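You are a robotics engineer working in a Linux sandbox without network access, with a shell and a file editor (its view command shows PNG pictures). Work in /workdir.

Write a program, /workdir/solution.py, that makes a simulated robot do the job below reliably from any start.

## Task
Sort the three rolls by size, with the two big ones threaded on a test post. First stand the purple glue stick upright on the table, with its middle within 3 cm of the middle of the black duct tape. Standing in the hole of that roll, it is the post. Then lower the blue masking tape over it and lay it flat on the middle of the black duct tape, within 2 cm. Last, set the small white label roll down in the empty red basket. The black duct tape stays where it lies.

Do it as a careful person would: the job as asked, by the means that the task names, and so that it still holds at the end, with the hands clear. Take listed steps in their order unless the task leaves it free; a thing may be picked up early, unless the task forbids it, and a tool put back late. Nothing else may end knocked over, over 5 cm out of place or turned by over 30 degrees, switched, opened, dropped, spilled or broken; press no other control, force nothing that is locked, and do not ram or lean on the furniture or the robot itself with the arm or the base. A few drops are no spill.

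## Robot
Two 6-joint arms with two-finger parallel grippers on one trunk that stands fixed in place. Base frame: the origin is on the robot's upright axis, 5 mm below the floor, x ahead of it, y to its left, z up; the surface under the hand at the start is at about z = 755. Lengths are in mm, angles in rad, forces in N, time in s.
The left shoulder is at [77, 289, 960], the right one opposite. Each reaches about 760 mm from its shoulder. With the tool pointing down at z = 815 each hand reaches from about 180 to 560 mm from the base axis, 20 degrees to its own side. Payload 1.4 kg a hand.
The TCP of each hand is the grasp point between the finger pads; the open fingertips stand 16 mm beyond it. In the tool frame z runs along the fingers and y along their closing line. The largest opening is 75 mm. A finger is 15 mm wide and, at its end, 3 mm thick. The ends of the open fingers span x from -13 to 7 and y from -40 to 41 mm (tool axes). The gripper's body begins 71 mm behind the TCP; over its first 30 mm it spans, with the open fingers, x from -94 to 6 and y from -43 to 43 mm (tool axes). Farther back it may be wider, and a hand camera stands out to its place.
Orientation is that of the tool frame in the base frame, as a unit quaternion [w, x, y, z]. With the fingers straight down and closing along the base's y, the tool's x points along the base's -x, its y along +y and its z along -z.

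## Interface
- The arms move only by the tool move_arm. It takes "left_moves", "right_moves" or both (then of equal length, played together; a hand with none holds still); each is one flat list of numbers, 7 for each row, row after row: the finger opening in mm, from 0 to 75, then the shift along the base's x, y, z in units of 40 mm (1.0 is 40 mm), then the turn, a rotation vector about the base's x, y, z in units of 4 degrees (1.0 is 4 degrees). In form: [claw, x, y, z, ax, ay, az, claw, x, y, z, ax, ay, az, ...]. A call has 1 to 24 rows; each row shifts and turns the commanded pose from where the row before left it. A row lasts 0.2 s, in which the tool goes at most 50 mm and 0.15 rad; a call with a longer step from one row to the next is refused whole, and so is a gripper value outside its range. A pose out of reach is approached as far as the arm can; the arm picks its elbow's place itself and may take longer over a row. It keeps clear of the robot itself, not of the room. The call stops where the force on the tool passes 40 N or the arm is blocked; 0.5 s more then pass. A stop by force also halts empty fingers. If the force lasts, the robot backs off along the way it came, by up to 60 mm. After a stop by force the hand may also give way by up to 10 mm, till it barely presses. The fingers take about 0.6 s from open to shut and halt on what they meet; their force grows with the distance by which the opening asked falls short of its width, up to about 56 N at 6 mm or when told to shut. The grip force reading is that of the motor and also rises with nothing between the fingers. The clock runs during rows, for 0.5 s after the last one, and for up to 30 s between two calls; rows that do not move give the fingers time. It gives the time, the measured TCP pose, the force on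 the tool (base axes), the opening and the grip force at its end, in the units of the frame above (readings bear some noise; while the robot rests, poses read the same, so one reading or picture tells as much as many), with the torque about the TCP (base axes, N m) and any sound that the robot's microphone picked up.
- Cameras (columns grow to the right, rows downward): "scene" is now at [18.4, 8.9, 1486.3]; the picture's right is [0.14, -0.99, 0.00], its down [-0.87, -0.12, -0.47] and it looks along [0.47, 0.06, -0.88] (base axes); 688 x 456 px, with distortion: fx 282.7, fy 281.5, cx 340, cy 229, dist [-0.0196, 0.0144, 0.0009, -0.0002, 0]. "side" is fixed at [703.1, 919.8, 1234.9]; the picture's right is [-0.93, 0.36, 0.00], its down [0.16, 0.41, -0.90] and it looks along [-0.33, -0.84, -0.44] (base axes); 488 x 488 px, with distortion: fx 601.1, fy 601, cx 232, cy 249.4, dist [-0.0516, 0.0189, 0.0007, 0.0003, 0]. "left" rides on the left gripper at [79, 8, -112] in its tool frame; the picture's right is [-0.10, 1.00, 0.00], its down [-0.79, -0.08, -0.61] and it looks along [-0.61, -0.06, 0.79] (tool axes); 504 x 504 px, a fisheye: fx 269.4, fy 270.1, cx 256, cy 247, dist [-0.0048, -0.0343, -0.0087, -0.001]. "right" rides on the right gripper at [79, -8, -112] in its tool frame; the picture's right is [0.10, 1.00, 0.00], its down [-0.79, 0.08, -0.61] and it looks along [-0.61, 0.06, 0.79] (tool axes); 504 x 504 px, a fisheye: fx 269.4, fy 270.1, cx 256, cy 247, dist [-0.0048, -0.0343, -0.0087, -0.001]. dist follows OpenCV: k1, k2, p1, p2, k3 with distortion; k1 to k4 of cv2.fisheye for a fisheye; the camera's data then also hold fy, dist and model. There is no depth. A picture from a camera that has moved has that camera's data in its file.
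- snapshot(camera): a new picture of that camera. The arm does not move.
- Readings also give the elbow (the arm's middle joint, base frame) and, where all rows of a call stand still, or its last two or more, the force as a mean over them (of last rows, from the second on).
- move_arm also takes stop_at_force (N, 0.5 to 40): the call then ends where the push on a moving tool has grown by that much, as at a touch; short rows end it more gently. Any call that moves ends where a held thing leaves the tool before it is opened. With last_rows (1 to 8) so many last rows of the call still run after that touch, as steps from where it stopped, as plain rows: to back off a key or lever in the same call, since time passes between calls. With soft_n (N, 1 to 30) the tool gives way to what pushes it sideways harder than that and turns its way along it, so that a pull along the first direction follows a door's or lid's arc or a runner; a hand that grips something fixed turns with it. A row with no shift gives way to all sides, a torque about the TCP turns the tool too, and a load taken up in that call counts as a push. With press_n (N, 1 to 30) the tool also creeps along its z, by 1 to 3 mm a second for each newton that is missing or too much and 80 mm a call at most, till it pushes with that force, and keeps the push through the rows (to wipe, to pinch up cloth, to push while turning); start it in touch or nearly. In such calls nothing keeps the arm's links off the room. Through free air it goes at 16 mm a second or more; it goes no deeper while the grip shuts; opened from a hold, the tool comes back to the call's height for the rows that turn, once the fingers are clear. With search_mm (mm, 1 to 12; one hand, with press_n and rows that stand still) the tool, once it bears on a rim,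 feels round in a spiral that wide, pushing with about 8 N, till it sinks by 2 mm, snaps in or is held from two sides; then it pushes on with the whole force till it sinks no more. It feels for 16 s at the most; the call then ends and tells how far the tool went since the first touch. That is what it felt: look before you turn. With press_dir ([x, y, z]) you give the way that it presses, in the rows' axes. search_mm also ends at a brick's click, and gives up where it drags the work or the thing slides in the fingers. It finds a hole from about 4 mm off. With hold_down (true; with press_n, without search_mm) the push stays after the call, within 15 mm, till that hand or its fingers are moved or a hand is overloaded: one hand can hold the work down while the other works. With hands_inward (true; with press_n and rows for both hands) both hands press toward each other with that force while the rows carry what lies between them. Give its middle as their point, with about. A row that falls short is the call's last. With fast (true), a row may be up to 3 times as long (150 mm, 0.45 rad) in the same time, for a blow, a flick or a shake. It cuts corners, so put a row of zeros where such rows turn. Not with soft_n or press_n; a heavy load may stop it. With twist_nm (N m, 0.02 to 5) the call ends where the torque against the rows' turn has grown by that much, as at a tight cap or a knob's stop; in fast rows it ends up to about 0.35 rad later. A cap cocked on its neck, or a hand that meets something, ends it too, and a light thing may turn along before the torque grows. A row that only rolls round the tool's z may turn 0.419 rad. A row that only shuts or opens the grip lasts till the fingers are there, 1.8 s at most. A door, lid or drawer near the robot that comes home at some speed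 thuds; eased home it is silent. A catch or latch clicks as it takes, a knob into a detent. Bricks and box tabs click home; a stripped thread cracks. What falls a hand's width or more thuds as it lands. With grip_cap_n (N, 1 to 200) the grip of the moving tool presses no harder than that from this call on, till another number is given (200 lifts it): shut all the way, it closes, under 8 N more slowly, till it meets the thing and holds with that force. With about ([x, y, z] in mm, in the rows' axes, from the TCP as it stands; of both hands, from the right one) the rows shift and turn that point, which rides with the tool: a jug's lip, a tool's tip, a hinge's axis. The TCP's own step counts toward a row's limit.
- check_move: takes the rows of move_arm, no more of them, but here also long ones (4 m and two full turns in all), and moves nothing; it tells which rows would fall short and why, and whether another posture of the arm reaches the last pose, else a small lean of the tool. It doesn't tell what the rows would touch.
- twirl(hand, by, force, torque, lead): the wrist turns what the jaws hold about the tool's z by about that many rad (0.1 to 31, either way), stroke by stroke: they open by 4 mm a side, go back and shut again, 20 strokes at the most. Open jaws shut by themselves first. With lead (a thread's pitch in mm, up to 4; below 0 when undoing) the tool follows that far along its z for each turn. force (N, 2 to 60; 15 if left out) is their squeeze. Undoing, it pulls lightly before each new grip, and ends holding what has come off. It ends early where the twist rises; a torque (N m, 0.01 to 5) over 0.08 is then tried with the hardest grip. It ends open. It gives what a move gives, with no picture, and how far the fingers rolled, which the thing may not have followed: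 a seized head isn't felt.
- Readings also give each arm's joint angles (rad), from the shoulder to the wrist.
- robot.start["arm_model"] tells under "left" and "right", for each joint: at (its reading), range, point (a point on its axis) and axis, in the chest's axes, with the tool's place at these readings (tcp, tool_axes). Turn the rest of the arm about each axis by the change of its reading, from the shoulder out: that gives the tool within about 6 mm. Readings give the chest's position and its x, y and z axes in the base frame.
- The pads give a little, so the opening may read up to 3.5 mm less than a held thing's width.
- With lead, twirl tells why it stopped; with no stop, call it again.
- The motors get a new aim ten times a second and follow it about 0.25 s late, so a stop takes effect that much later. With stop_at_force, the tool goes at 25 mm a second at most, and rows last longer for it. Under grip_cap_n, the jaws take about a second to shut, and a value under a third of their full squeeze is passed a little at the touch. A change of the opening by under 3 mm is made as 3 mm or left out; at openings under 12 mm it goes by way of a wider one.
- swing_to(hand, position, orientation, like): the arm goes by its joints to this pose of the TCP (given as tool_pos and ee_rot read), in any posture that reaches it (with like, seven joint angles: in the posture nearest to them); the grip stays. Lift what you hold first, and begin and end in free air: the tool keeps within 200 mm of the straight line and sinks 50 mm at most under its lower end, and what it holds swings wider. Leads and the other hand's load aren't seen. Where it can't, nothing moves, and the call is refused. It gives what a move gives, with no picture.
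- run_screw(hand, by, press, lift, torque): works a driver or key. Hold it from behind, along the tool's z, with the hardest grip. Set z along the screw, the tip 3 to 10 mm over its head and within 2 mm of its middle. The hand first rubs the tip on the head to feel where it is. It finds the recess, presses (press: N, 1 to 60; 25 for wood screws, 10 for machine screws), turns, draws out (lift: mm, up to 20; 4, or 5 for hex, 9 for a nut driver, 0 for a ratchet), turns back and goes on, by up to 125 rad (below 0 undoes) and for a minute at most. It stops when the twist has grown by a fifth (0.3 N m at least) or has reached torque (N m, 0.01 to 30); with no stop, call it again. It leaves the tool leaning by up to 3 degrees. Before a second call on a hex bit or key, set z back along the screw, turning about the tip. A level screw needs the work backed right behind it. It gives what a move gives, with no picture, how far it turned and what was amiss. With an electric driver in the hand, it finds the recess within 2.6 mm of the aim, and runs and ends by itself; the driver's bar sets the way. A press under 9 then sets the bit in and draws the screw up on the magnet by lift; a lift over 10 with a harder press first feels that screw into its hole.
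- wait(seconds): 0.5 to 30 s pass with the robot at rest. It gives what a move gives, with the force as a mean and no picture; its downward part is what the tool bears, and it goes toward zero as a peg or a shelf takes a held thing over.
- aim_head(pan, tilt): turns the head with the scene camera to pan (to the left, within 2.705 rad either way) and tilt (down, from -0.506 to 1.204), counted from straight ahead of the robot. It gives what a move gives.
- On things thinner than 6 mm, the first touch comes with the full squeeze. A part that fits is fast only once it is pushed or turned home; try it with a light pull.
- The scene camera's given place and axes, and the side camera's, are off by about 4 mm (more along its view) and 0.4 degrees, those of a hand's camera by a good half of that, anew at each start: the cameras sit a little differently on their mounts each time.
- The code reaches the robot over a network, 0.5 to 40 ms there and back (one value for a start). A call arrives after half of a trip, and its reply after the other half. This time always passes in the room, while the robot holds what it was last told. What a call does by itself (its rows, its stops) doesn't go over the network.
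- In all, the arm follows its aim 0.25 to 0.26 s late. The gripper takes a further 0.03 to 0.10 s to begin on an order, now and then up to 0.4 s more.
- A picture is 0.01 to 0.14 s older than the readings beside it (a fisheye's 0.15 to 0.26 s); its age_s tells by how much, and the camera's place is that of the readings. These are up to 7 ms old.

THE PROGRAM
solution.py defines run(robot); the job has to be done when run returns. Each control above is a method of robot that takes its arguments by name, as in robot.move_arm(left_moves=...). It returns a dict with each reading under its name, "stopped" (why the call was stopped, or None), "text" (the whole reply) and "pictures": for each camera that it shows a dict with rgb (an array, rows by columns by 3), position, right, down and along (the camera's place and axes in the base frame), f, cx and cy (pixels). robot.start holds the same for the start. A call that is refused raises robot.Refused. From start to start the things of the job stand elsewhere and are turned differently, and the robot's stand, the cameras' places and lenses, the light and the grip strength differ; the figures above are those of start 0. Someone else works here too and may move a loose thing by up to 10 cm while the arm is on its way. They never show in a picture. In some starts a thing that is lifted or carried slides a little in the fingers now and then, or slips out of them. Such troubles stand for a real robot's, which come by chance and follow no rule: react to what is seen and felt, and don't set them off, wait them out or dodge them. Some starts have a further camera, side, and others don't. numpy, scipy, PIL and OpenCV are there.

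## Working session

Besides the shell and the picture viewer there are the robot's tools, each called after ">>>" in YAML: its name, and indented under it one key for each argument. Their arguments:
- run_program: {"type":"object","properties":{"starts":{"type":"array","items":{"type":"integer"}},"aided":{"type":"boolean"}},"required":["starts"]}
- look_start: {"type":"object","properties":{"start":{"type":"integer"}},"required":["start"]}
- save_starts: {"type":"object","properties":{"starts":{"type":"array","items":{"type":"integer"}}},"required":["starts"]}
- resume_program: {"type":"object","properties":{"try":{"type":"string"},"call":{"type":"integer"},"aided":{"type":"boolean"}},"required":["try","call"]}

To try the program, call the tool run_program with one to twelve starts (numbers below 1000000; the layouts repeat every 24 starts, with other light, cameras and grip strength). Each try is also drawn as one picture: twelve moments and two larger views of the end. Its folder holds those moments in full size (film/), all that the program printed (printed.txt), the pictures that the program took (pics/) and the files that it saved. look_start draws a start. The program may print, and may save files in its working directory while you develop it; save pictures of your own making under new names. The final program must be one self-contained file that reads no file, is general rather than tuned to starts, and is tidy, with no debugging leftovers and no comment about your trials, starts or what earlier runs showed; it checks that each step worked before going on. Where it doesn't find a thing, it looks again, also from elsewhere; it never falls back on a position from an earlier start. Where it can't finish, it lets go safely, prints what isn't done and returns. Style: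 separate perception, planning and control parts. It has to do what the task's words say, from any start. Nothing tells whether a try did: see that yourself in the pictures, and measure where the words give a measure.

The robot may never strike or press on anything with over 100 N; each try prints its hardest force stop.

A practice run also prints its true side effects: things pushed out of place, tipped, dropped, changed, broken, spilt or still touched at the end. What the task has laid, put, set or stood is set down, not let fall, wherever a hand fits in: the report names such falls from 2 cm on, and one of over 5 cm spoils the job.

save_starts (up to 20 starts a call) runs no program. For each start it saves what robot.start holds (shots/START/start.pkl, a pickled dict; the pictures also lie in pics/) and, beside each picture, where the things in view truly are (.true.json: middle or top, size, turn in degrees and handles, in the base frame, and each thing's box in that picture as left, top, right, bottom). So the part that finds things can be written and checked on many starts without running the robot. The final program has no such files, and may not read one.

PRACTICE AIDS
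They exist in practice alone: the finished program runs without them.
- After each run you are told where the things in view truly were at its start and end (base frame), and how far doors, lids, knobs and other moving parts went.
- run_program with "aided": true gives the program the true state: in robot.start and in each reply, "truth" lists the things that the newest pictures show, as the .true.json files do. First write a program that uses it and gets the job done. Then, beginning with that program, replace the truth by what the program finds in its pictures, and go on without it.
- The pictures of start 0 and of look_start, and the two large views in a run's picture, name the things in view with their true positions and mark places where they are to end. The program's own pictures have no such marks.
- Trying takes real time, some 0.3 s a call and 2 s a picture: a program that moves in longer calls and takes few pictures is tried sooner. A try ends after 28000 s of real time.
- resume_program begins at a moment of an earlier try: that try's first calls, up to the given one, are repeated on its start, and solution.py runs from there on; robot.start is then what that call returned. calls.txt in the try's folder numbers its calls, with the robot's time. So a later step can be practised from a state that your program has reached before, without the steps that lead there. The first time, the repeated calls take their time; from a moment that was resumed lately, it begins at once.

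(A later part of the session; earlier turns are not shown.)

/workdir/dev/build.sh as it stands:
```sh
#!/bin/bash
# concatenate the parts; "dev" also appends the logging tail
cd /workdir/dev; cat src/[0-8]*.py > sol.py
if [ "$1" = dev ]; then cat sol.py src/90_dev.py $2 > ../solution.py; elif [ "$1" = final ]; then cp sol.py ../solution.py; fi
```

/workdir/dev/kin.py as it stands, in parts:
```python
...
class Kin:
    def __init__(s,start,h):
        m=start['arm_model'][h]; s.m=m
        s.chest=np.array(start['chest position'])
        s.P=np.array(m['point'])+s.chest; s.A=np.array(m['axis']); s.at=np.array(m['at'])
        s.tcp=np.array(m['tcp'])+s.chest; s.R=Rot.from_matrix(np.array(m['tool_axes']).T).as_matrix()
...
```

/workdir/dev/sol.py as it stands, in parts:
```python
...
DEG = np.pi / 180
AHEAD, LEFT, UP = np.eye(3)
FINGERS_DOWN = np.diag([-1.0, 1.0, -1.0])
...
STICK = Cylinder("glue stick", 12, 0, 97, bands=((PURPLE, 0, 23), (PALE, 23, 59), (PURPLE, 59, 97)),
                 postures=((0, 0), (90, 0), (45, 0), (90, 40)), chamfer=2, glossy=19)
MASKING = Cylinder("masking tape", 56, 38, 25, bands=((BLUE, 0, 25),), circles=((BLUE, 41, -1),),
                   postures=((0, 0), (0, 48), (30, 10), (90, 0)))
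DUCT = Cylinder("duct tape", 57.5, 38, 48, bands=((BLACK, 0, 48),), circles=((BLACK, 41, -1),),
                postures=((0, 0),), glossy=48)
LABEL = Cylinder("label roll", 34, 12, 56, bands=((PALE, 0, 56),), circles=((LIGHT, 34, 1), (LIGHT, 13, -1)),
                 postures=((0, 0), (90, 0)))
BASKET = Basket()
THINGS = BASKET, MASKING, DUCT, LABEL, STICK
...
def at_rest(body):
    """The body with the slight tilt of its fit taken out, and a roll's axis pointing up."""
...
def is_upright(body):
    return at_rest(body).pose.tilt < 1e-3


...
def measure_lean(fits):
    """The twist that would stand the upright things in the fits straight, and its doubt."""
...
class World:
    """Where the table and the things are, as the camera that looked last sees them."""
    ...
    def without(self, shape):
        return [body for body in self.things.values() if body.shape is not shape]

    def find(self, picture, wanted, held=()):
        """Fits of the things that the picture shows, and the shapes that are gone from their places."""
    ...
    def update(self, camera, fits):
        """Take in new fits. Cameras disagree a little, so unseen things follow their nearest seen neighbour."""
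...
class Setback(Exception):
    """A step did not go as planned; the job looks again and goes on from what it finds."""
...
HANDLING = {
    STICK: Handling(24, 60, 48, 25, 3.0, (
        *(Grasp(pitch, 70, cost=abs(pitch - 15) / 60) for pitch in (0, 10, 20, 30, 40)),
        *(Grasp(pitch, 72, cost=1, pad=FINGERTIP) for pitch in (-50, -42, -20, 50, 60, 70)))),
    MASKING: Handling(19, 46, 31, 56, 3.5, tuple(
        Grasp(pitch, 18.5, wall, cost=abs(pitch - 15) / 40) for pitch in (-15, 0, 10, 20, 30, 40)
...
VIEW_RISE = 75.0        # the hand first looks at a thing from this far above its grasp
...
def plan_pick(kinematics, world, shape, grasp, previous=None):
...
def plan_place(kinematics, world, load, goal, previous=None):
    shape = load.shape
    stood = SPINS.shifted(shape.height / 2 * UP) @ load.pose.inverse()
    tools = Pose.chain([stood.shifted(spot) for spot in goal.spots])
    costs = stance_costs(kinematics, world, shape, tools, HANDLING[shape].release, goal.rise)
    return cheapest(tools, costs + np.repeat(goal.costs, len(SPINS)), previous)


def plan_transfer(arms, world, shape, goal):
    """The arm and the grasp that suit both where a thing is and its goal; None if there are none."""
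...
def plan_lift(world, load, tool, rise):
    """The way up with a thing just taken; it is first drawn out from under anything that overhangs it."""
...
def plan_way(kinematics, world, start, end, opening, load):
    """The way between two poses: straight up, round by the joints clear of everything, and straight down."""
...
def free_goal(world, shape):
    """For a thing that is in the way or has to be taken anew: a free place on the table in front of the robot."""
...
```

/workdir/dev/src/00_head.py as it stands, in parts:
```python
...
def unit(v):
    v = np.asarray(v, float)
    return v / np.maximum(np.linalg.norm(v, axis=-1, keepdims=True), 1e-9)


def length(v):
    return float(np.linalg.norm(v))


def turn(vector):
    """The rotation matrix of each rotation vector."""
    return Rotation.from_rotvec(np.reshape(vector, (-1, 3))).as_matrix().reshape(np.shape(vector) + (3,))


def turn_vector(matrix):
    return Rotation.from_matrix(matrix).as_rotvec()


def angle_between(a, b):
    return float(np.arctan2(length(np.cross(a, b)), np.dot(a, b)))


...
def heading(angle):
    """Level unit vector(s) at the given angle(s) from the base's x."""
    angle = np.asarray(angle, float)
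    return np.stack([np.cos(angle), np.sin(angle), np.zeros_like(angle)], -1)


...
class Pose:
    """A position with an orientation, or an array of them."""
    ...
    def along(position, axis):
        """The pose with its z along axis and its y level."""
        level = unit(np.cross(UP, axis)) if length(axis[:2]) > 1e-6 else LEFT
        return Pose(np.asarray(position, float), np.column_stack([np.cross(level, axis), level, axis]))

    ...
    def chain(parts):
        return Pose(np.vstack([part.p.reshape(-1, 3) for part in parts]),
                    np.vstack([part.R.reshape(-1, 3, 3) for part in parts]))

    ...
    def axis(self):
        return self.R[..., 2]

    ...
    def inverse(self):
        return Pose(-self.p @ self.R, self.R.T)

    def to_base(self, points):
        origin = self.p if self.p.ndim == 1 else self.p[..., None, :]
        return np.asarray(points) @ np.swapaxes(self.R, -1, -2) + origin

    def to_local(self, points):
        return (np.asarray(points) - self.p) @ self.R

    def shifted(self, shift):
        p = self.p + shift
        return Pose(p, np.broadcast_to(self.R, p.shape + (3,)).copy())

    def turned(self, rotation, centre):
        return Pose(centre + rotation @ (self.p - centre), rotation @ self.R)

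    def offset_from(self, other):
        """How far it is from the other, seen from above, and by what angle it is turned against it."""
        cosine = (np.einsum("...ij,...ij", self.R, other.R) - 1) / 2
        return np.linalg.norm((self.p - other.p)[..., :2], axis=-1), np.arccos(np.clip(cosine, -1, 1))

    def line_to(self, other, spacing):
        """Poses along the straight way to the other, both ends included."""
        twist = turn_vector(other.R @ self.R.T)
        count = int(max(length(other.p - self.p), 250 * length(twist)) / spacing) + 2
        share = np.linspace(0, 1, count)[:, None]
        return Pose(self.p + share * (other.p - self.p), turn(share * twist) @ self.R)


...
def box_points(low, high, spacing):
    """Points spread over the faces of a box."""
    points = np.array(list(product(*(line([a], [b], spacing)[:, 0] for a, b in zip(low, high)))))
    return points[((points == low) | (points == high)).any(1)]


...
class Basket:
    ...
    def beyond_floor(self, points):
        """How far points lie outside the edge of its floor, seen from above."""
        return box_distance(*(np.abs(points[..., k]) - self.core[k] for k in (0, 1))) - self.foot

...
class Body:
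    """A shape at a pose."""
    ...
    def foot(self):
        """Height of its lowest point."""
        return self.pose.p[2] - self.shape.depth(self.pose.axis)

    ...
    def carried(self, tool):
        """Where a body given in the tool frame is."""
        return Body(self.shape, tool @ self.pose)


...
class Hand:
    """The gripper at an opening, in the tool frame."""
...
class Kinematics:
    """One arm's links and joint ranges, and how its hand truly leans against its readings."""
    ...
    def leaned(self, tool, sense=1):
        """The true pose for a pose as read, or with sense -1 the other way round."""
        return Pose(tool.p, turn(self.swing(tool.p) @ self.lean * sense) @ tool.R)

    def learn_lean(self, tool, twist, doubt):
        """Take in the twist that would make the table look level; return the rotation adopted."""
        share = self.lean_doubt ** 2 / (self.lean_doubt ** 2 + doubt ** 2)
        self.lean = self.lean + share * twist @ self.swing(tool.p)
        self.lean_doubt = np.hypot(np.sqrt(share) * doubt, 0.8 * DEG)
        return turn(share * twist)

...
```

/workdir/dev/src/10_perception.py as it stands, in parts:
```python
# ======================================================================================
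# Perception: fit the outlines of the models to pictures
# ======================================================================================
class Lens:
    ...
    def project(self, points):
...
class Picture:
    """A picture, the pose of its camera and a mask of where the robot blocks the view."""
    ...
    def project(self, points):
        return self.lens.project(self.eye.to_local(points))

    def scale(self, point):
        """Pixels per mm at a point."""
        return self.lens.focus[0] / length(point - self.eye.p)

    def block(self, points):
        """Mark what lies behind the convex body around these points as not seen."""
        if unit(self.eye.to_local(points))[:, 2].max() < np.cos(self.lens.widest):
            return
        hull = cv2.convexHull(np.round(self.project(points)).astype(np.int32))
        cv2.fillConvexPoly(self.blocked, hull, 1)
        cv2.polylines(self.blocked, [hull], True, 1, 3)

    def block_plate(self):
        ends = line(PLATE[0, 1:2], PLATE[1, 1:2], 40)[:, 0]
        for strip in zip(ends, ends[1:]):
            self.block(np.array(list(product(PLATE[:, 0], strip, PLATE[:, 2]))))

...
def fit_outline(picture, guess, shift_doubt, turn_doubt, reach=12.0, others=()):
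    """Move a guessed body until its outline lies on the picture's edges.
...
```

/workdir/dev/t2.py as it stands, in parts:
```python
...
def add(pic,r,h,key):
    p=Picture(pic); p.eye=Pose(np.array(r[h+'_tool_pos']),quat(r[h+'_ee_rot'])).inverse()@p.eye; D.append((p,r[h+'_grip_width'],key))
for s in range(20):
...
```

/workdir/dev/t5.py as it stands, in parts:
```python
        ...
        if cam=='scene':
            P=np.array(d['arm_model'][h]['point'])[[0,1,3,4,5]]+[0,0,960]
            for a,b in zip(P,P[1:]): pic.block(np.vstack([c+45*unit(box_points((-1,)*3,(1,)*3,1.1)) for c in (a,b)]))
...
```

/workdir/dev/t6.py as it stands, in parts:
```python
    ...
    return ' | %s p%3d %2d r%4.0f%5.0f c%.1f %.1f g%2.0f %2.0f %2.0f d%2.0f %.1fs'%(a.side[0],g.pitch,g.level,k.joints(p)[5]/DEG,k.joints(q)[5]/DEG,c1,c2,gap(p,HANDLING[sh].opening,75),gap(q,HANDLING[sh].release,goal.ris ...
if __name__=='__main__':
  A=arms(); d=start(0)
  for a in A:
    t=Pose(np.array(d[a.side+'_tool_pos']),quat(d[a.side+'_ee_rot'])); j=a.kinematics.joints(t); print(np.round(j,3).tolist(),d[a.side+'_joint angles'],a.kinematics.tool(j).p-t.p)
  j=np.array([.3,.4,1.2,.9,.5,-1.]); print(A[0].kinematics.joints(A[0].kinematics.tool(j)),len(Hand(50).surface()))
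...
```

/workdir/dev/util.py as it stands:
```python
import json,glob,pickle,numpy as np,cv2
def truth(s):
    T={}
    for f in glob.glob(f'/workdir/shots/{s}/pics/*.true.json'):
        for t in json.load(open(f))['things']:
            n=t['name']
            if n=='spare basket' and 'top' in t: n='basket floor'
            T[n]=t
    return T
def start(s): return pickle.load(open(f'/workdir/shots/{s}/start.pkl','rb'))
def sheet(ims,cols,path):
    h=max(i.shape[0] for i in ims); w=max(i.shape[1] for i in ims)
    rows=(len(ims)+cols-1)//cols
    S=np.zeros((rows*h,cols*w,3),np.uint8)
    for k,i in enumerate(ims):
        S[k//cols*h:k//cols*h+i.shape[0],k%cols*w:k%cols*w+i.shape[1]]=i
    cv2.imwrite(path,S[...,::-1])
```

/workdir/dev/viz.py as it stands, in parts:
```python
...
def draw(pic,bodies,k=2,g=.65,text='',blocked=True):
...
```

```bash
cd /workdir/dev; cat > src/40_control.py <<'E'
# ======================================================================================
# Control: move one arm, work its fingers, take pictures with its camera
# ======================================================================================

class Arm:
    ROW_SHIFT, ROW_TURN, ROWS_PER_CALL = 40.0, 4 * DEG, 24      # the units and the limit of move_arm

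    def __init__(self, robot, side):
        self.robot, self.side, self.reply = robot, side, robot.start
        self.kinematics = Kinematics(np.add(robot.start["arm_model"][side]["point"][0],
                                            robot.start["chest position"]))
        self.claw = self.width
        self.load = None        # the held thing, in the tool frame
        outward = np.sign(self.kinematics.foot[1])
        self.rest = Pose(np.array([250, 450 * outward, 990]), turn(20 * DEG * outward * UP) @ FINGERS_DOWN)
        self.stated_mount, self.mount = self.calibrate(Picture(robot.start["pictures"][side]))

    def calibrate(self, picture):
        """The camera's pose in the tool frame, as stated and as the sight of the fingers shows it."""
        picture.eye = self.pose.inverse() @ picture.eye
        fingers = fit_outline(picture, Body(Hand(self.width), Pose(np.zeros(3))), 2.5, 0.15 * DEG, reach=7)
        return picture.eye, fingers.body.pose.inverse() @ picture.eye if fingers.quality > 0.5 else picture.eye

    @property
    def width(self):
        return self.reply[self.side + "_grip_width"]

    @property
    def pose(self):
        R = Rotation.from_quat(np.roll(self.reply[self.side + "_ee_rot"], -1)).as_matrix()
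        return self.kinematics.leaned(Pose(np.array(self.reply[self.side + "_tool_pos"], float), R))

    def parts(self):
        """Points on each convex part of the whole arm."""
        joints = (self.kinematics.foot + Kinematics.SHOULDER_HEIGHT * UP, self.reply[self.side + "_elbow"],
                  self.pose.to_base(Kinematics.WRIST - Kinematics.WRIST_LINK * UP))
        ball = 50 * unit(box_points((-1, -1, -1), (1, 1, 1), 1.5))
        links = [np.vstack([ball + start, ball + end]) for start, end in zip(joints, joints[1:])]
        return links + [self.pose.to_base(part) for part in Hand(self.width).parts()]

    def take_picture(self):
        """A picture from the hand's camera, and the tool's pose at that moment."""
        picture = Picture(self.robot.snapshot(camera=self.side)["pictures"][self.side], close=True)
        tool = self.kinematics.leaned(picture.eye @ self.stated_mount.inverse())
        picture.eye = tool @ self.mount
        picture.block_plate()
        for part in Hand(self.width).parts()[:-2]:
            picture.block(tool.to_base(part))
        return picture, tool

    def send(self, steps, **options):
        """Play rows, given as a shift and a rotation vector each."""
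        rows = [[self.claw, *(step[:3] / self.ROW_SHIFT), *(step[3:] / self.ROW_TURN)] for step in steps]
        for first in range(0, len(rows), self.ROWS_PER_CALL):
            moves = np.ravel(rows[first:first + self.ROWS_PER_CALL]).tolist()
            self.reply = self.robot.move_arm(**{self.side + "_moves": moves}, **options)
            if self.load and self.width < 0.4 * HANDLING[self.load.shape].width:
                lost, self.load = self.load, None
                raise Setback(f"the {lost.shape.name} slipped out of the fingers")
            if self.reply["stopped"]:
                raise Setback(f"the {self.side} arm was stopped: {self.reply['stopped']}")

    def follow(self, way, pace):
        """Make the motion of a way, at about pace mm a row, starting and ending gently."""
        steps = np.hstack([np.diff(way.p, axis=0), turn_vector(way.R[1:] @ np.swapaxes(way.R[:-1], 1, 2))])
        sizes = np.maximum(np.linalg.norm(steps[:, :3], axis=1), 280 * np.linalg.norm(steps[:, 3:], axis=1))
        progress, made = np.cumsum([0, *sizes + 1e-6]), np.cumsum([np.zeros(6), *steps], axis=0)
        speeds = np.ones(int(progress[-1] / pace) + 1)
        if len(speeds) > 1:
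            speeds = np.r_[0.4, speeds, 0.4]
        marks = np.cumsum([0, *speeds]) / speeds.sum() * progress[-1]
        self.send(np.diff([np.interp(marks, progress, column) for column in made.T]).T)

    def move(self, target, pace=14):
        self.follow(self.pose.line_to(target, 50), pace)

    def settle(self, target, tolerance):
        """Go straight to a pose, then make up for what friction leaves short."""
        self.move(target)
        for _ in range(4):
            before = self.pose.p
            miss = target.p - before
            if length(miss * (1, 1, 0.6)) < tolerance:
                return
            self.move(target)
            if miss[2] < -7 and before[2] - self.pose.p[2] < -0.25 * miss[2]:
                self.move(self.pose.shifted(30 * UP))
                raise Setback(f"something is under the {self.side} hand")

    def touch_down(self, target):
        """Lower the load in small steps toward the target, until something bears it."""
        step, lag = 2.5, 0.0
        while self.pose.p[2] > target.p[2] - 12:
            before = self.pose.p[2]
            self.move(self.pose.shifted(-step * UP))
            lag = max(0.0, lag + 0.8 * step - (before - self.pose.p[2]))
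            early = self.pose.p[2] - target.p[2]
            if lag > np.clip(2 + early, 2.5, 9):
                if early > 11:
                    self.move(self.pose.shifted(30 * UP))
                    raise Setback(f"something is under the {self.load.shape.name}")
                return

    def set_fingers(self, opening, **options):
        self.claw = opening
        self.send(np.zeros((3, 6)), **options)

    def grip(self, body):
        handling = HANDLING[body.shape]
        self.set_fingers(0, grip_cap_n=handling.squeeze)
        if abs(self.width - handling.width) > 7:
            self.set_fingers(handling.opening)
            raise Setback(f"the fingers did not close on the {body.shape.name} as they should")
        self.load = body.carried(self.pose.inverse())

    def release(self):
        """Open the fingers; return where the load is left."""
        body, self.load = self.load.carried(self.pose), None
        self.set_fingers(HANDLING[body.shape].release)
        return body


E
cat > src/50_job.py <<'E'
# ======================================================================================
# The job
# ======================================================================================

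def off_middle(world, shape):
    return world.things[shape].pose.offset_from(world.things[DUCT].pose)[0]


def post_stands(world):
    if not {STICK, DUCT} <= world.things.keys():
        return False
    stick = world.things[STICK]
    threaded = MASKING in world.things and off_middle(world, MASKING) < 20
    return (is_upright(stick) and abs(stick.foot - world.table) < 20
            and off_middle(world, STICK) < (27 if threaded else 16))


def tape_is_threaded(world):
    if not {MASKING, DUCT} <= world.things.keys():
        return False
    tape = world.things[MASKING]
    return is_upright(tape) and abs(tape.foot - world.things[DUCT].top) < 15 and off_middle(world, MASKING) < 16


def label_is_in_basket(world):
    if not {LABEL, BASKET} <= world.things.keys():
        return False
    label, basket = world.things[LABEL], world.things[BASKET]
    return BASKET.beyond_floor(basket.pose.to_local(label.pose.p)) < -10 and label.foot < world.table + 30


@dataclass(frozen=True)
class Step:
    words: str
    shape: object           # what is moved
    marks: tuple            # what its goal depends on
    goal: object            # world -> Goal
    is_done: object         # world -> bool


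STEPS = (
    Step("stand the glue stick in the duct tape", STICK, (DUCT,), post_goal, post_stands),
    Step("lay the masking tape over the post", MASKING, (DUCT, STICK), stack_goal, tape_is_threaded),
    Step("set the label roll in the basket", LABEL, (BASKET,), basket_goal, label_is_in_basket),
)


def set_aside(shape):
    return Step(f"set the {shape.name} on a free place", shape, (),
                lambda world: free_goal(world, shape), lambda world: False)


class Job:
    ATTEMPTS = 16

    def __init__(self, robot):
        self.robot = robot
        self.arms = [Arm(robot, side) for side in ("left", "right")]
        self.world = World()

    def look(self, arm, wanted):
        """Bring the world, the arm's lean and its load up to date with its camera; return what was seen."""
        picture, tool = arm.take_picture()
        if arm.load:
            fit = fit_held(picture, arm.load, tool, self.world.without(arm.load.shape))
            arm.load = fit.body.carried(tool.inverse()) if fit else arm.load
        fits, _ = self.world.find(picture, wanted, [arm.load.carried(tool)] if arm.load else [])
        twist = arm.kinematics.learn_lean(tool, *measure_lean(fits.values()))
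        self.world.update(arm.side, {shape: replace(fit, body=Body(shape, fit.body.pose.turned(twist, tool.p)))
                                     for shape, fit in fits.items()})
        return fits.keys()

    def survey(self):
        """Move the arms out of the way and look the table over with the head's camera."""
        for arm in self.arms:
            if length(arm.pose.p - arm.rest.p) > 30:
                self.travel(arm, arm.rest)
        picture = Picture(self.robot.snapshot(camera="scene")["pictures"]["scene"])
        picture.block_plate()
        for part in chain(*(arm.parts() for arm in self.arms)):
            picture.block(part)
        fits, gone = self.world.find(picture, THINGS, [arm.load.carried(arm.pose) for arm in self.arms if arm.load])
        self.world.update("scene", fits)
        for shape in gone:
            del self.world.things[shape]

    def seek(self, shapes):
        """Look for missing things with the hands' cameras, from several places over the table."""
        views = product(self.arms, ((-0.9, 330), (-0.35, 440), (0.3, 400), (0, 260), (1.0, 300)))
        for arm, (bearing, reach) in views:
            missing = set(shapes) - self.world.things.keys()
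            if missing and not arm.load:
                bearing *= np.sign(arm.kinematics.foot[1])
                position = arm.kinematics.foot + reach * heading(bearing) + (self.world.table + 190) * UP
                self.travel(arm, Pose(position, turn(bearing * UP) @ turn(-12 * DEG * LEFT) @ FINGERS_DOWN))
                self.look(arm, missing)
        missing = [shape.name for shape in shapes if shape not in self.world.things]
        if missing:
            raise Setback("not found: " + ", ".join(missing))

    def travel(self, arm, target):
        """Take an arm to a pose, clear of everything and with the other arm at rest."""
        for other in self.arms:
            if other is not arm and target is not arm.rest and length(other.pose.p - other.rest.p) > 30:
                self.travel(other, other.rest)
        way = plan_way(arm.kinematics, self.world, arm.pose, target, arm.width, arm.load)
        arm.follow(way, 22 if arm.load else 34)

    def line_up(self, arm, plan, wanted, stages, is_needless=lambda: False):
        """Come down over a planned pose in stages of (height, tolerance), looking and planning anew at each.

        plan(previous) gives the pose and its cost; the first of the wanted things has to be seen.
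        Return the pose, or None if a look shows that the step is needless.
        """
        def replan(previous):
            pose, cost = plan(previous)
            if not np.isfinite(cost):
                raise Setback("there is no room or reach for the hand")
            return pose

        target, stage, tries = replan(None), 0, 0
        for _ in range(14):
            height, tolerance = stages[stage]
            distance, angle = arm.pose.offset_from(target)
            if stage == 0 and (distance > 25 or angle > 12 * DEG):
                self.travel(arm, target.shifted(height * UP))
            arm.settle(target.shifted(height * UP), min(0.7 * tolerance, 6))
            seen = self.look(arm, wanted)
            if stage == 0 and wanted and wanted[0] not in seen:
                raise Setback(f"the {wanted[0].name} is not where it was")
            if is_needless():
                return None
            target = replan(target)
            distance, angle = arm.pose.offset_from(target)
            if distance < tolerance * (1 + 0.3 * tries) and angle < (2 + tolerance / 3 + tries) * DEG:
                stage, tries = stage + 1, 0
                if stage == len(stages):
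                    return target
            elif stage > 0 and (distance > 14 or angle > 12 * DEG):
                arm.move(arm.pose.shifted((stages[0][0] - height) * UP))
                stage, tries = 0, 0
            else:
                tries += 1
        raise Setback("the hand could not be lined up")

    def pick(self, arm, grasp, step):
        """Take the step's thing and lift it a little, unless a close look shows that it is already in place."""
        world, shape, handling = self.world, step.shape, HANDLING[step.shape]
        clear = world.things[shape].top - plan_pick(arm.kinematics, world, shape, grasp)[0].p[2] + 27
        arm.claw = handling.opening
        stages = (VIEW_RISE, 20), (clear, handling.precision), (0, 4)
        if self.line_up(arm, lambda previous: plan_pick(arm.kinematics, world, shape, grasp, previous),
                        (shape, *step.marks), stages, lambda: step.is_done(world)) is None:
            return
        body = world.things[shape]
        if shape.reversible and (arm.pose @ grasp.tool(shape).inverse()).axis @ body.pose.axis < 0:
            body = Body(shape, Pose.along(body.pose.p, -body.pose.axis))
        arm.grip(body)
        del world.things[shape]
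        arm.follow(plan_lift(world, arm.load, arm.pose, 40), 12)
        self.look(arm, step.marks)

    def place(self, arm, step):
        """Stand the arm's load at the step's goal, let go, draw back and look at the result."""
        world, shape = self.world, arm.load.shape
        rise = step.goal(world).rise
        target = self.line_up(
            arm, lambda previous: plan_place(arm.kinematics, world, arm.load, step.goal(world), previous),
            step.marks, ((rise, 7), (12, 3.5)))
        arm.touch_down(target)
        world.things[shape] = at_rest(arm.release())
        arm.move(arm.pose.shifted(min(rise, VIEW_RISE) * UP), pace=12)
        self.look(arm, (shape, *step.marks))

    def carry_out(self, step):
        world = self.world
        holder = next((arm for arm in self.arms if arm.load), None)
        if holder is None:
            self.seek((step.shape, *step.marks))
            if step.shape is STICK and MASKING in world.things and world.things[MASKING].top > world.table + 45 \
                    and off_middle(world, MASKING) < 100:
                step = set_aside(MASKING)
            choice = plan_transfer(self.arms, world, step.shape, step.goal(world))
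            if choice is None:
                step = set_aside(step.shape)
                choice = plan_transfer(self.arms, world, step.shape, step.goal(world))
            if choice is None:
                raise Setback(f"no hand can take the {step.shape.name}")
            holder = choice[0]
            self.pick(*choice, step)
        if holder.load:
            self.seek(step.marks)
            if holder.load.shape is not step.shape or not np.isfinite(
                    plan_place(holder.kinematics, world, holder.load, step.goal(world))[1]):
                step = set_aside(holder.load.shape)
            self.place(holder, step)

    def undone(self):
        return [step for step in STEPS if not step.is_done(self.world)]

    def run(self):
        self.robot.aim_head(pan=0.0, tilt=1.0)
        for _ in range(self.ATTEMPTS):
            try:
                self.survey()
                if not self.undone():
                    print("The job is done.")
                    return
                self.carry_out(self.undone()[0])
            except (Setback, self.robot.Refused) as trouble:
                print(f"Setback: {trouble}.")
        print("Not done: " + "; ".join(step.words for step in self.undone()) + ".")


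def run(robot):
    Job(robot).run()
E
cat > src/90_dev.py <<'E'


# ---------------- development logging (not part of the final program) ----------------
import pickle, time, traceback, sys
np.set_printoptions(precision=1, suppress=True, linewidth=220)
_LOG = []; _LAST = {}
_NAMES = {'glue stick': STICK, 'masking tape': MASKING, 'duct tape': DUCT, 'spare label roll': LABEL, 'spare basket': BASKET}
def _b(b): return (b.shape.name, b.pose.p, b.pose.R)
def _v(v): return '[' + ' '.join('%.1f' % x for x in v) + ']'
class _Robot:
    def __init__(s, r): s.r = r; s.start = r.start; s.Refused = r.Refused; s.n = 0
    def __getattr__(s, name):
        def call(**k):
            out = getattr(s.r, name)(**k); s.n += 1; _LAST['n'] = s.n
            if name == 'snapshot': _LAST['pic'] = out['pictures'][k['camera']]; _LAST['truth'] = out.get('truth'); _LAST['cam'] = k['camera']
            for key in out:
                if 'reach' in key or 'sound' in key: print('      !!', s.n, key, str(out[key])[:200])
            return out
        return call
_find = World.find
def _wfind(self, picture, wanted, held=()):
    t = time.process_time(); before = [_b(b) for b in self.things.values()]
    fits, gone = _find(self, picture, wanted, held)
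    _LOG.append(dict(n=_LAST['n'], cam=_LAST['cam'], pic=_LAST['pic'], truth=_LAST['truth'], eye=(picture.eye.p, picture.eye.R), blocked=np.packbits(picture.blocked), table=self.table, before=before,
                     wanted=[s.name for s in wanted], held=[_b(b) for b in held], fits=[(*_b(f.body), f.quality, f.share) for f in fits.values()], heldin=_LAST.pop('heldin', None)))
    T = {_NAMES[t['name']]: t for t in _LAST['truth'] or [] if t['name'] in _NAMES and 'centre' in t}
    print('  look %d call %d %s table %.1f %.1fs' % (len(_LOG) - 1, _LAST['n'], _LAST['cam'], self.table, time.process_time() - t), 'GONE ' + str([s.name for s in gone]) if gone else '', 'UNSEEN ' + str([s.name for s in wanted if s not in fits]) if any(s not in fits for s in wanted) else '')
    for s, b, f in [(s, f.body, f) for s, f in fits.items()] + [(b.shape, b, _LAST.get('hf')) for b in held]:
        print('      %-6s' % s.name[:6], _v(b.pose.p), 'ax', _v(b.pose.axis[:2] / DEG), 'q%.2f s%.2f' % (f.quality, f.share) if f else 'NOFIT', '' if s in fits else 'held', ('true', T[s]['centre'], T[s]['tilt']) if s in T else '')
    return fits, gone
World.find = _wfind
_fh = fit_held
def fit_held(picture, load, tool, others):
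    _LAST['heldin'] = (_b(load), tool.p, tool.R)
    f = _LAST['hf'] = _fh(picture, load, tool, others)
    if f: b = f.body.carried(tool.inverse()); print('   in hand', _v(b.pose.p), _v(b.pose.axis / DEG), 'change %.1f mm %.1f deg' % (length(b.pose.p - load.pose.p), angle_between(b.pose.axis, load.pose.axis) / DEG))
    return f
_follow = Arm.follow
def _wfollow(self, way, pace):
    try: _follow(self, way, pace)
    finally: print('    %s %-10s call %d to' % (self.side[0], sys._getframe(2).f_code.co_name, _LAST['n']), _v(way[-1].p), 'by', _v(way[-1].p - way[0].p), 'err', _v(self.pose.p - way[-1].p), _v(turn_vector(self.pose.R @ way[-1].R.T) / DEG), 'F', self.reply[self.side + '_force'], 'w', self.width, 'lean', _v(self.kinematics.lean[:2] / DEG))
Arm.follow = _wfollow
def _tell(cls, name, text):
    old = getattr(cls, name)
    def new(self, *a, **k):
        print(name.upper(), text(self, *a)); return old(self, *a, **k)
    setattr(cls, name, new)
_tell(Job, 'pick', lambda s, arm, g, step: (arm.side, g, step.words))
_tell(Job, 'place', lambda s, arm, step: (arm.side, step.words, arm.width, arm.reply[arm.side + '_grasp_force']))
_tell(Arm, 'release', lambda s: s.side); _tell(Arm, 'grip', lambda s, b: s.side)
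def run(robot):
    try:
        job = Job(_Robot(robot))
        for a in job.arms: print('mount', a.side, _v(a.mount.p - a.stated_mount.p))
        globals().get('_before', lambda j: None)(job)
        job.run()
    except Exception: print('CRASH', traceback.format_exc())
    finally:
        print('calls', _LAST.get('n'), 'looks', len(_LOG), 'cpu %.0f' % time.process_time()); pickle.dump(_LOG, open('log.pkl', 'wb'))
E
./build.sh dev; python -c "import sys; sys.path.insert(0,'..'); import solution"; df -h . | tail -1
```

```text
/dev/vda        252G  1.6G   80G   2% /
```

>>> run_program:
  starts: [0]
  aided: true

```text
start 0: the program ran to its end; ended at 165 s after 111 calls; force stops 0; side effects: none; picture: runs/004_start0/film.png
truly, at the start (base frame, mm): glue stick middle [447.0, -84.0, 797.0], turned -97.0 degrees; sorting table top [500.0, -172.0, 755.0], turned -97.0 degrees; masking tape middle [262.0, -34.0, 768.0], turned 69.0 degrees; duct tape middle [334.0, -188.0, 779.0], turned -97.0 degrees; spare label roll middle [298.0, 167.0, 783.0], turned -117.0 degrees; spare basket top [634.0, 264.0, 759.0], turned -156.0 degrees; glue stick cap middle [447.0, -84.0, 835.0], turned -97.0 degrees; spare basket middle [634.0, 264.0, 815.0], turned -156.0 degrees
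truly, at the end (base frame, mm): glue stick middle [336.0, -189.0, 797.0], turned -52.0 degrees; sorting table top [500.0, -172.0, 755.0], turned -97.0 degrees; masking tape middle [262.0, -34.0, 768.0], turned 69.0 degrees; duct tape middle [334.0, -188.0, 779.0], turned -97.0 degrees; spare label roll middle [298.0, 167.0, 783.0], turned -117.0 degrees; spare basket top [634.0, 264.0, 759.0], turned -156.0 degrees; glue stick cap middle [336.0, -189.0, 835.0], turned -52.0 degrees
 q0.95 s1.00  ('true', [298.0, 167.0, 783.0], 0)
      glue s [326.7 -179.8 800.3] ax [43.2 -22.0] q0.84 s0.61  ('true', [336.0, -189.0, 797.0], 0)
      duct t [335.5 -183.2 782.0] ax [-0.1 0.1] q0.85 s0.96  ('true', [334.0, -188.0, 779.0], 0)
PICK ('right', Grasp(pitch=50, level=72, wall=0, cost=1, pad=(0.0, 0.0, 9.0)), 'stand the glue stick in the duct tape')
    r line_up    call 104 to [345.5 -189.4 896.8] by [91.5 260.4 -91.7] err [-2.5 -1.8 4.2] [0.0 -2.7 0.2] F [-1.1, -0.3, 0.6] w 60.0 lean [-2.0 -1.0]
    r settle     call 105 to [345.5 -189.4 896.8] by [2.5 1.8 -4.2] err [-1.4 0.4 -2.4] [0.0 -0.1 0.1] F [-6.5, -1.8, -1.0] w 60.0 lean [-2.0 -1.0]
  look 37 call 106 right table 757.7 0.2s  
      maskin [272.8 -28.1 770.5] ax [0.2 -0.2] q0.97 s0.74  ('true', [262.0, -34.0, 768.0], 0)
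      glue s [335.0 -186.5 815.1] ax [-0.3 0.9] q0.69 s1.00  ('true', [336.0, -189.0, 797.0], 0)
      duct t [334.9 -185.6 782.3] ax [0.3 0.2] q1.00 s0.97  ('true', [334.0, -188.0, 779.0], 0)
    r survey     call 107 to [250.0 -450.0 990.0] by [-94.1 -261.0 95.6] err [2.7 0.8 -2.2] [-0.2 3.0 -0.5] F [2.2, -1.7, 0.8] w 60.0 lean [-2.0 -1.1]
  look 38 call 108 scene table 758.4 0.6s  
      basket [634.8 269.3 812.0] ax [-0.3 -0.1] q0.89 s1.00  
      maskin [263.2 -31.2 771.2] ax [-0.1 -0.0] q0.99 s1.00  ('true', [262.0, -34.0, 768.0], 0)
      label  [298.1 170.2 785.5] ax [-0.1 -0.1] q0.95 s1.00  ('true', [298.0, 167.0, 783.0], 0)
      glue s [326.7 -178.5 800.9] ax [42.4 -24.0] q0.88 s0.61  ('true', [336.0, -189.0, 797.0], 0)
      duct t [334.9 -183.0 782.8] ax [-0.1 0.1] q0.84 s0.94  ('true', [334.0, -188.0, 779.0], 0)
PICK ('right', Grasp(pitch=50, level=72, wall=0, cost=1, pad=(0.0, 0.0, 9.0)), 'stand the glue stick in the duct tape')
    r line_up    call 109 to [345.2 -189.0 897.2] by [92.5 260.2 -90.6] err [-0.6 -1.4 3.5] [-0.2 -3.5 0.2] F [0.6, -0.4, 1.6] w 60.0 lean [-2.0 -1.1]
    r settle     call 110 to [345.2 -189.0 897.2] by [0.6 1.4 -3.5] err [-1.0 -0.2 -1.5] [-0.2 0.4 -0.0] F [-2.9, -1.5, 1.1] w 60.0 lean [-2.0 -1.1]
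  look 39 call 111 right table 758.4 0.7s  
      maskin [272.4 -29.0 770.1] ax [0.1 -0.3] q0.97 s0.73  ('true', [262.0, -34.0, 768.0], 0)
      glue s [334.1 -187.6 814.4] ax [-0.4 1.0] q0.66 s1.00  ('true', [336.0, -189.0, 797.0], 0)
      duct t [334.1 -186.7 781.7] ax [-0.0 0.1] q1.00 s0.98  ('true', [334.0, -188.0, 779.0], 0)
Not done: lay the masking tape over the post; set the label roll in the basket.
calls 111 looks 40 cpu 26
```

```bash
cd /workdir; head -75 runs/004_start0/printed.txt | cut -c1-175; cd dev; cat > logs.py <<'E'
from viz import *
import glob,sys
SH={s.name:s for s in THINGS}
def body(t): return Body(SH[t[0]],Pose(t[1],t[2]))
def load(n): return pickle.load(open(glob.glob('/workdir/runs/%03d_*/log.pkl'%int(n))[0],'rb'))
def picture(e):
    p=Picture(e['pic'],close=e['cam']!='scene'); p.eye=Pose(*e['eye']); p.blocked=np.unpackbits(e['blocked'])[:p.blocked.size].reshape(p.blocked.shape); return p
def world(e):
    w=World(); w.table=e['table']; w.things={SH[t[0]]:body(t) for t in e['before']}; return w
def crop(p,bodies,centre,mm,out=400,text=''):
    k=max(1,int(np.ceil(out/(mm*p.scale(centre))))); im=draw(p,bodies,k); u=((p.project(centre)+.5)*k).astype(int)
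    h=int(mm*p.scale(centre)*k/2); im=cv2.copyMakeBorder(im,h,h,h,h,0); u=u.clip(0,[im.shape[1]-2*h,im.shape[0]-2*h])
    im=cv2.resize(im[u[1]:u[1]+2*h,u[0]:u[0]+2*h],(out,out),interpolation=cv2.INTER_AREA); cv2.putText(im,text,(4,14),0,.45,(255,255,0),1); return im
if __name__=='__main__':
    # logs.py run:look[:thing[:mm]] ...
    ims=[]; C={}
    for a in sys.argv[1:]:
        a=a.split(':'); L=C.setdefault(a[0],None) or load(a[0]); C[a[0]]=L; e=L[int(a[1])]; p=picture(e); B=[body(t) for t in e['fits']+e['held']]
        if len(a)>2:
            c=[t[1] for t in e['fits']+e['held']+e['before'] if t[0].startswith(a[2])][0]
            ims.append(crop(p,B,c,float(a[3]) if len(a)>3 else 170,text=':'.join(a)))
        else: ims.append(draw(p,B,1,text=':'.join(a)))
    sheet(ims,4 if len(ims)>3 and max(i.shape[1] for i in ims)<450 else min(3,len(ims)),'a.png')
E
python logs.py 4:1:glue 4:2:glue 4:3:glue 4:4:glue 4:5:glue 4:6:glue 4:7:glue 4:38:glue
```

```text
mount left [-2.3 1.1 0.4]
mount right [-4.8 1.2 4.3]
    l survey     call 2 to [250.0 450.0 990.0] by [-69.6 349.9 22.4] err [3.5 -0.4 -2.0] [-0.1 0.3 -0.1] F [2.6, 1.4, 1.0] w 75.0 lean [0.0 0.0]
    r survey     call 3 to [250.0 -450.0 990.0] by [-52.0 -307.9 22.2] err [0.7 0.4 -1.5] [0.2 0.5 -0.3] F [1.8, -0.4, -1.3] w 75.0 lean [0.0 0.0]
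  look 0 call 4 scene table 755.0 0.6s  
      basket [635.2 269.5 811.4] ax [-0.3 -0.1] q0.89 s1.00  
      maskin [263.8 -31.2 769.4] ax [-0.1 -0.0] q0.99 s1.00  ('true', [262.0, -34.0, 768.0], 0)
      label  [299.0 170.9 783.0] ax [-0.1 -0.1] q0.97 s1.00  ('true', [298.0, 167.0, 783.0], 0)
      glue s [476.0 -84.6 798.6] ax [-42.5 7.9] q0.64 s1.00  ('true', [447.0, -84.0, 797.0], 0)
      duct t [336.5 -184.0 780.2] ax [-0.1 0.1] q0.85 s1.00  ('true', [334.0, -188.0, 779.0], 0)
PICK ('right', Grasp(pitch=0, level=70, wall=0, cost=0.25, pad=(-3.0, 0.0, 4.0)), 'stand the glue stick in the duct tape')
    r line_up    call 5 to [455.1 -80.7 888.1] by [204.4 368.9 -100.4] err [-1.8 0.0 5.6] [0.1 -0.5 0.6] F [-0.4, -2.4, 1.5] w 60.0 lean [0.0 0.0]
    r settle     call 6 to [455.1 -80.7 888.1] by [1.8 -0.0 -5.6] err [-2.3 -0.9 -2.9] [-0.2 0.1 -0.1] F [-1.5, -1.6, 0.6] w 60.0 lean [0.0 0.0]
  look 1 call 7 right table 755.0 0.9s  UNSEEN ['duct tape']
      glue s [444.2 -78.4 801.7] ax [-2.5 -2.8] q0.80 s1.00  ('true', [447.0, -84.0, 797.0], 0)
    r line_up    call 8 to [438.5 -80.8 902.4] by [-14.3 0.8 17.2] err [2.9 1.3 2.8] [-1.4 -0.7 -1.5] F [-2.0, 0.0, -0.5] w 60.0 lean [-0.9 2.8]
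    r settle     call 9 to [438.5 -80.8 902.4] by [-2.9 -1.3 -2.8] err [1.0 -0.0 -1.9] [-0.3 0.3 -0.6] F [2.0, 2.8, 1.2] w 60.0 lean [-0.9 2.8]
  look 2 call 10 right table 753.4 0.1s  
      glue s [437.9 -86.6 810.4] ax [2.8 0.4] q0.72 s1.00  ('true', [447.0, -84.0, 797.0], 0)
      duct t [319.6 -183.6 788.1] ax [3.6 0.1] q1.00 s0.63  ('true', [334.0, -188.0, 779.0], 0)
    r settle     call 11 to [439.2 -85.6 889.4] by [-0.3 -4.8 -11.1] err [-1.1 0.6 3.6] [0.1 -0.2 -0.3] F [3.6, 1.4, 1.4] w 60.0 lean [-2.2 0.4]
    r settle     call 12 to [439.2 -85.6 889.4] by [1.1 -0.6 -3.6] err [-1.1 -0.4 -1.9] [-0.2 0.4 0.2] F [-5.5, -2.2, -0.8] w 60.0 lean [-2.2 0.4]
  look 3 call 13 right table 759.5 0.0s  
      glue s [443.2 -86.0 810.2] ax [-0.1 0.4] q0.75 s1.00  ('true', [447.0, -84.0, 797.0], 0)
      duct t [326.1 -183.1 782.4] ax [0.9 0.3] q1.00 s0.67  ('true', [334.0, -188.0, 779.0], 0)
    r settle     call 14 to [440.9 -84.9 835.8] by [2.8 1.1 -51.7] err [2.4 0.4 2.0] [0.2 -0.5 0.3] F [-5.4, -2.1, 2.0] w 60.0 lean [-2.2 -0.1]
  look 4 call 15 right table 758.4 0.1s  
      glue s [445.0 -84.7 808.2] ax [-1.1 0.4] q0.78 s1.00  ('true', [447.0, -84.0, 797.0], 0)
      duct t [327.6 -181.5 781.3] ax [0.5 -0.0] q0.86 s0.50  ('true', [334.0, -188.0, 779.0], 0)
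GRIP right
    r new        call 17 to [442.7 -84.6 873.2] by [0.0 0.0 38.5] err [-2.1 -3.0 -12.3] [-0.6 1.4 -0.2] F [-0.2, 0.8, -1.6] w 24.2 lean [-2.2 -0.2]
   in hand [-2.1 -0.2 25.4] [1.1 -0.1 -57.3] change 1.2 mm 1.5 deg
  look 5 call 18 right table 759.4 0.0s  
      duct t [327.6 -182.2 783.1] ax [0.3 0.1] q1.00 s0.59  ('true', [334.0, -188.0, 779.0], 0)
      glue s [442.2 -88.7 835.5] ax [-0.0 0.4] q0.84 s0.66 held ('true', [444.0, -87.0, 823.0], 1)
PLACE ('right', 'stand the glue stick in the duct tape', 24.2, 20.5)
    r line_up    call 19 to [326.3 -182.8 908.6] by [-114.3 -95.2 47.7] err [0.9 3.7 7.3] [-0.7 1.7 0.0] F [5.7, 2.9, 0.3] w 24.2 lean [-2.2 -0.3]
    r settle     call 20 to [326.3 -182.8 908.6] by [-0.9 -3.7 -7.3] err [0.4 -0.1 0.2] [-0.0 0.0 0.1] F [5.5, 3.2, -0.5] w 24.2 lean [-2.2 -0.3]
   in hand [-2.1 -0.1 25.3] [1.2 -0.3 -57.3] change 0.1 mm 0.2 deg
  look 6 call 21 right table 758.7 0.3s  
      maskin [270.7 -32.9 767.4] ax [0.1 -0.1] q0.98 s1.00  ('true', [262.0, -34.0, 768.0], 0)
      label  [315.9 157.6 791.4] ax [-57.1 -2.7] q0.78 s1.00  ('true', [298.0, 167.0, 783.0], 0)
      duct t [332.5 -190.4 779.2] ax [-0.1 0.6] q0.99 s0.82  ('true', [334.0, -188.0, 779.0], 0)
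      glue s [328.3 -182.5 883.6] ax [0.0 -0.3] q0.79 s0.67 held ('true', [331.0, -180.0, 873.0], 1)
    r settle     call 22 to [331.0 -190.7 905.1] by [4.3 -7.8 -3.7] err [-1.7 -0.0 0.1] [0.2 -0.2 0.1] F [-1.6, 0.6, -0.3] w 24.2 lean [-2.1 -0.4]
   in hand [-2.1 -0.1 25.3] [1.2 -0.2 -57.3] change 0.0 mm 0.0 deg
  look 7 call 23 right table 755.2 0.3s  
      maskin [270.1 -32.6 768.1] ax [0.3 -0.1] q0.98 s1.00  ('true', [262.0, -34.0, 768.0], 0)
      label  [319.7 166.5 787.4] ax [54.1 -17.9] q0.80 s1.00  ('true', [298.0, 167.0, 783.0], 0)
      duct t [332.3 -189.9 779.8] ax [-0.0 0.4] q0.98 s0.82  ('true', [334.0, -188.0, 779.0], 0)
      glue s [330.8 -190.1 879.9] ax [-0.1 -0.3] q0.80 s0.67 held ('true', [334.0, -188.0, 869.0], 1)
    r settle     call 24 to [331.2 -190.4 841.6] by [1.9 0.3 -63.6] err [2.4 0.8 4.4] [0.6 -1.1 -0.0] F [0.7, 1.3, 1.3] w 24.2 lean [-2.1 -0.5]
    r settle     call 25 to [331.2 -190.4 841.6] by [-2.4 -0.8 -4.4] err [-0.3 -0.8 -1.3] [-0.0 0.1 -0.1] F [-2.4, 0.5, 0.3] w 24.2 lean [-2.1 -0.5]
   in hand [-2.1 0.0 25.3] [1.2 -0.6 -57.3] change 0.2 mm 0.4 deg
  look 8 call 26 right table 755.7 0.1s  
      maskin [269.4 -31.1 767.6] ax [0.3 0.0] q0.96 s1.00  ('true', [262.0, -34.0, 768.0], 0)
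      label  [317.9 159.4 787.2] ax [54.9 -15.9] q0.84 s1.00  ('true', [298.0, 167.0, 783.0], 0)
      duct t [331.4 -188.6 779.6] ax [0.2 0.5] q0.97 s0.75  ('true', [334.0, -188.0, 779.0], 0)
      glue s [332.2 -190.3 815.2] ax [0.3 -0.4] q0.73 s0.68 held ('true', [336.0, -189.0, 805.0], 1)
    r touch_down call 27 to [330.9 -191.2 837.8] by [0.0 0.0 -2.5] err [0.7 -0.2 2.3] [0.0 -0.1 0.0] F [-0.9, -0.7, 1.5] w 24.2 lean [-2.0 -0.8]
    r touch_down call 28 to [331.6 -191.4 837.6] by [0.0 0.0 -2.5] err [0.3 0.5 -0.4] [0.0 -0.1 0.0] F [-0.2, -0.2, 0.9] w 24.2 lean [-2.0 -0.8]
    r touch_down call 29 to [331.9 -190.9 834.7] by [0.0 0.0 -2.5] err [0.4 0.2 0.3] [-0.0 0.1 -0.0] F [-1.3, -0.3, 1.7] w 24.2 lean [-2.0 -0.8]
    r touch_down call 30 to [332.3 -190.7 832.5] by [0.0 0.0 -2.5] err [-0.6 -0.3 0.3] [0.0 -0.1 0.0] F [0.4, -0.1, 2.2] w 24.2 lean [-2.0 -0.8]
    r touch_down call 31 to [331.7 -191.0 830.3] by [0.0 0.0 -2.5] err [0.2 0.1 2.3] [0.0 -0.0 0.0] F [-1.1, 0.5, 4.0] w 24.2 lean [-2.0 -0.8]
    r touch_down call 32 to [331.9 -190.9 830.1] by [0.0 0.0 -2.5] err [0.0 0.0 2.4] [0.0 0.0 0.0] F [-1.1, -0.3, 3.9] w 24.2 lean [-2.0 -0.8]
    r touch_down call 33 to [331.9 -190.9 830.0] by [0.0 0.0 -2.5] err [0.2 -0.3 2.3] [-0.0 0.0 -0.0] F [-1.5, 0.8, 6.4] w 24.2 lean [-2.0 -0.8]
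RELEASE right
    r place      call 35 to [332.8 -190.9 901.3] by [0.0 0.0 75.0] err [-3.9 -1.5 -9.5] [-0.8 1.5 0.1] F [0.3, -0.7, -2.7] w 48.1 lean [-2.0 -0.8]
  look 9 call 36 right table 755.5 0.8s  
      maskin [269.3 -31.2 768.5] ax [0.1 -0.1] q0.97 s1.00  ('true', [262.0, -34.0, 768.0], 0)
      label  [318.0 160.7 791.2] ax [54.7 -16.2] q0.86 s1.00  ('true', [298.0, 167.0, 783.0], 0)
      glue s [330.3 -192.1 815.7] ax [-1.0 -0.8] q0.65 s1.00  ('true', [336.0, -189.0, 797.0], 0)
      duct t [331.5 -188.6 780.4] ax [-0.0 0.5] q0.97 s0.90  ('true', [334.0, -188.0, 779.0], 0)
    r survey     call 37 to [250.0 -450.0 990.0] by [-78.9 -257.6 98.2] err [3.6 -0.8 2.2] [-0.9 -0.0 0.1] F [3.4, -2.3, 0.8] w 48.1 lean [-1.9 -0.8]
  look 10 call 38 scene table 756.7 0.6s  
```

View /workdir/dev/a.png

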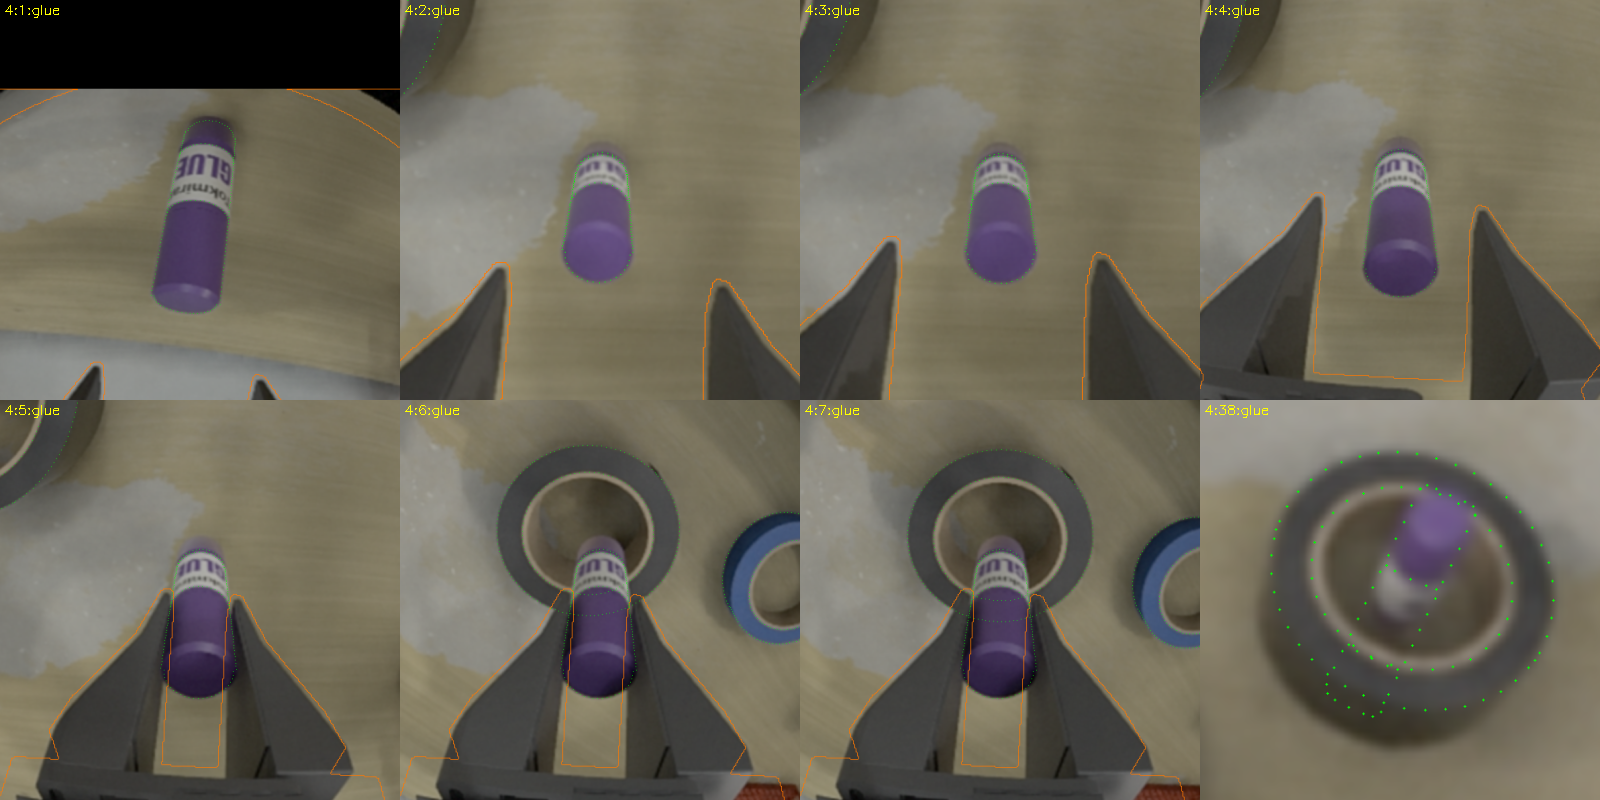

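```bash
cd /workdir/dev; python - <<'E'
from logs import *
T=truth(0); print(T['glue stick'],T['glue stick cap'])
L=load(4); e=L[1]; p=picture(e)
L3=[x for x in pickle.load(open('../runs/003_start0/log.pkl','rb')) if x[0]=='snap' and x[3]=='right']
ims=[]
for e in (L[1],L[4],L[9]):
    p=picture(e); b=[body(t) for t in e['fits'] if t[0]=='glue stick'][0]
    ims+=[crop(p,[b],b.pose.p,130,640)]
for e in (L[1],L[4],L[9]):
    p=picture(e); b=[body(t) for t in e['fits'] if t[0]=='glue stick'][0]; p.rgb=np.dstack([p.channels[PURPLE]*200,(p.channels[PALE]-8)*50,0*p.channels[PURPLE]])
    ims+=[crop(p,[b],b.pose.p,130,640)]
sheet(ims,3,'a.png')
E
```

```text
{'name': 'glue stick', 'centre': [447.0, -84.0, 797.0], 'size': [24.0, 24.0, 84.0], 'yaw': -97.0, 'tilt': 0, 'foot_top_z': [755.0, 839.0], 'box': [124, 224, 153, 260]} {'name': 'glue stick cap', 'centre': [447.0, -84.0, 835.0], 'size': [24.0, 24.0, 34.0], 'yaw': -97.0, 'tilt': 0, 'foot_top_z': [818.0, 852.0], 'box': [115, 249, 140, 280]}
```

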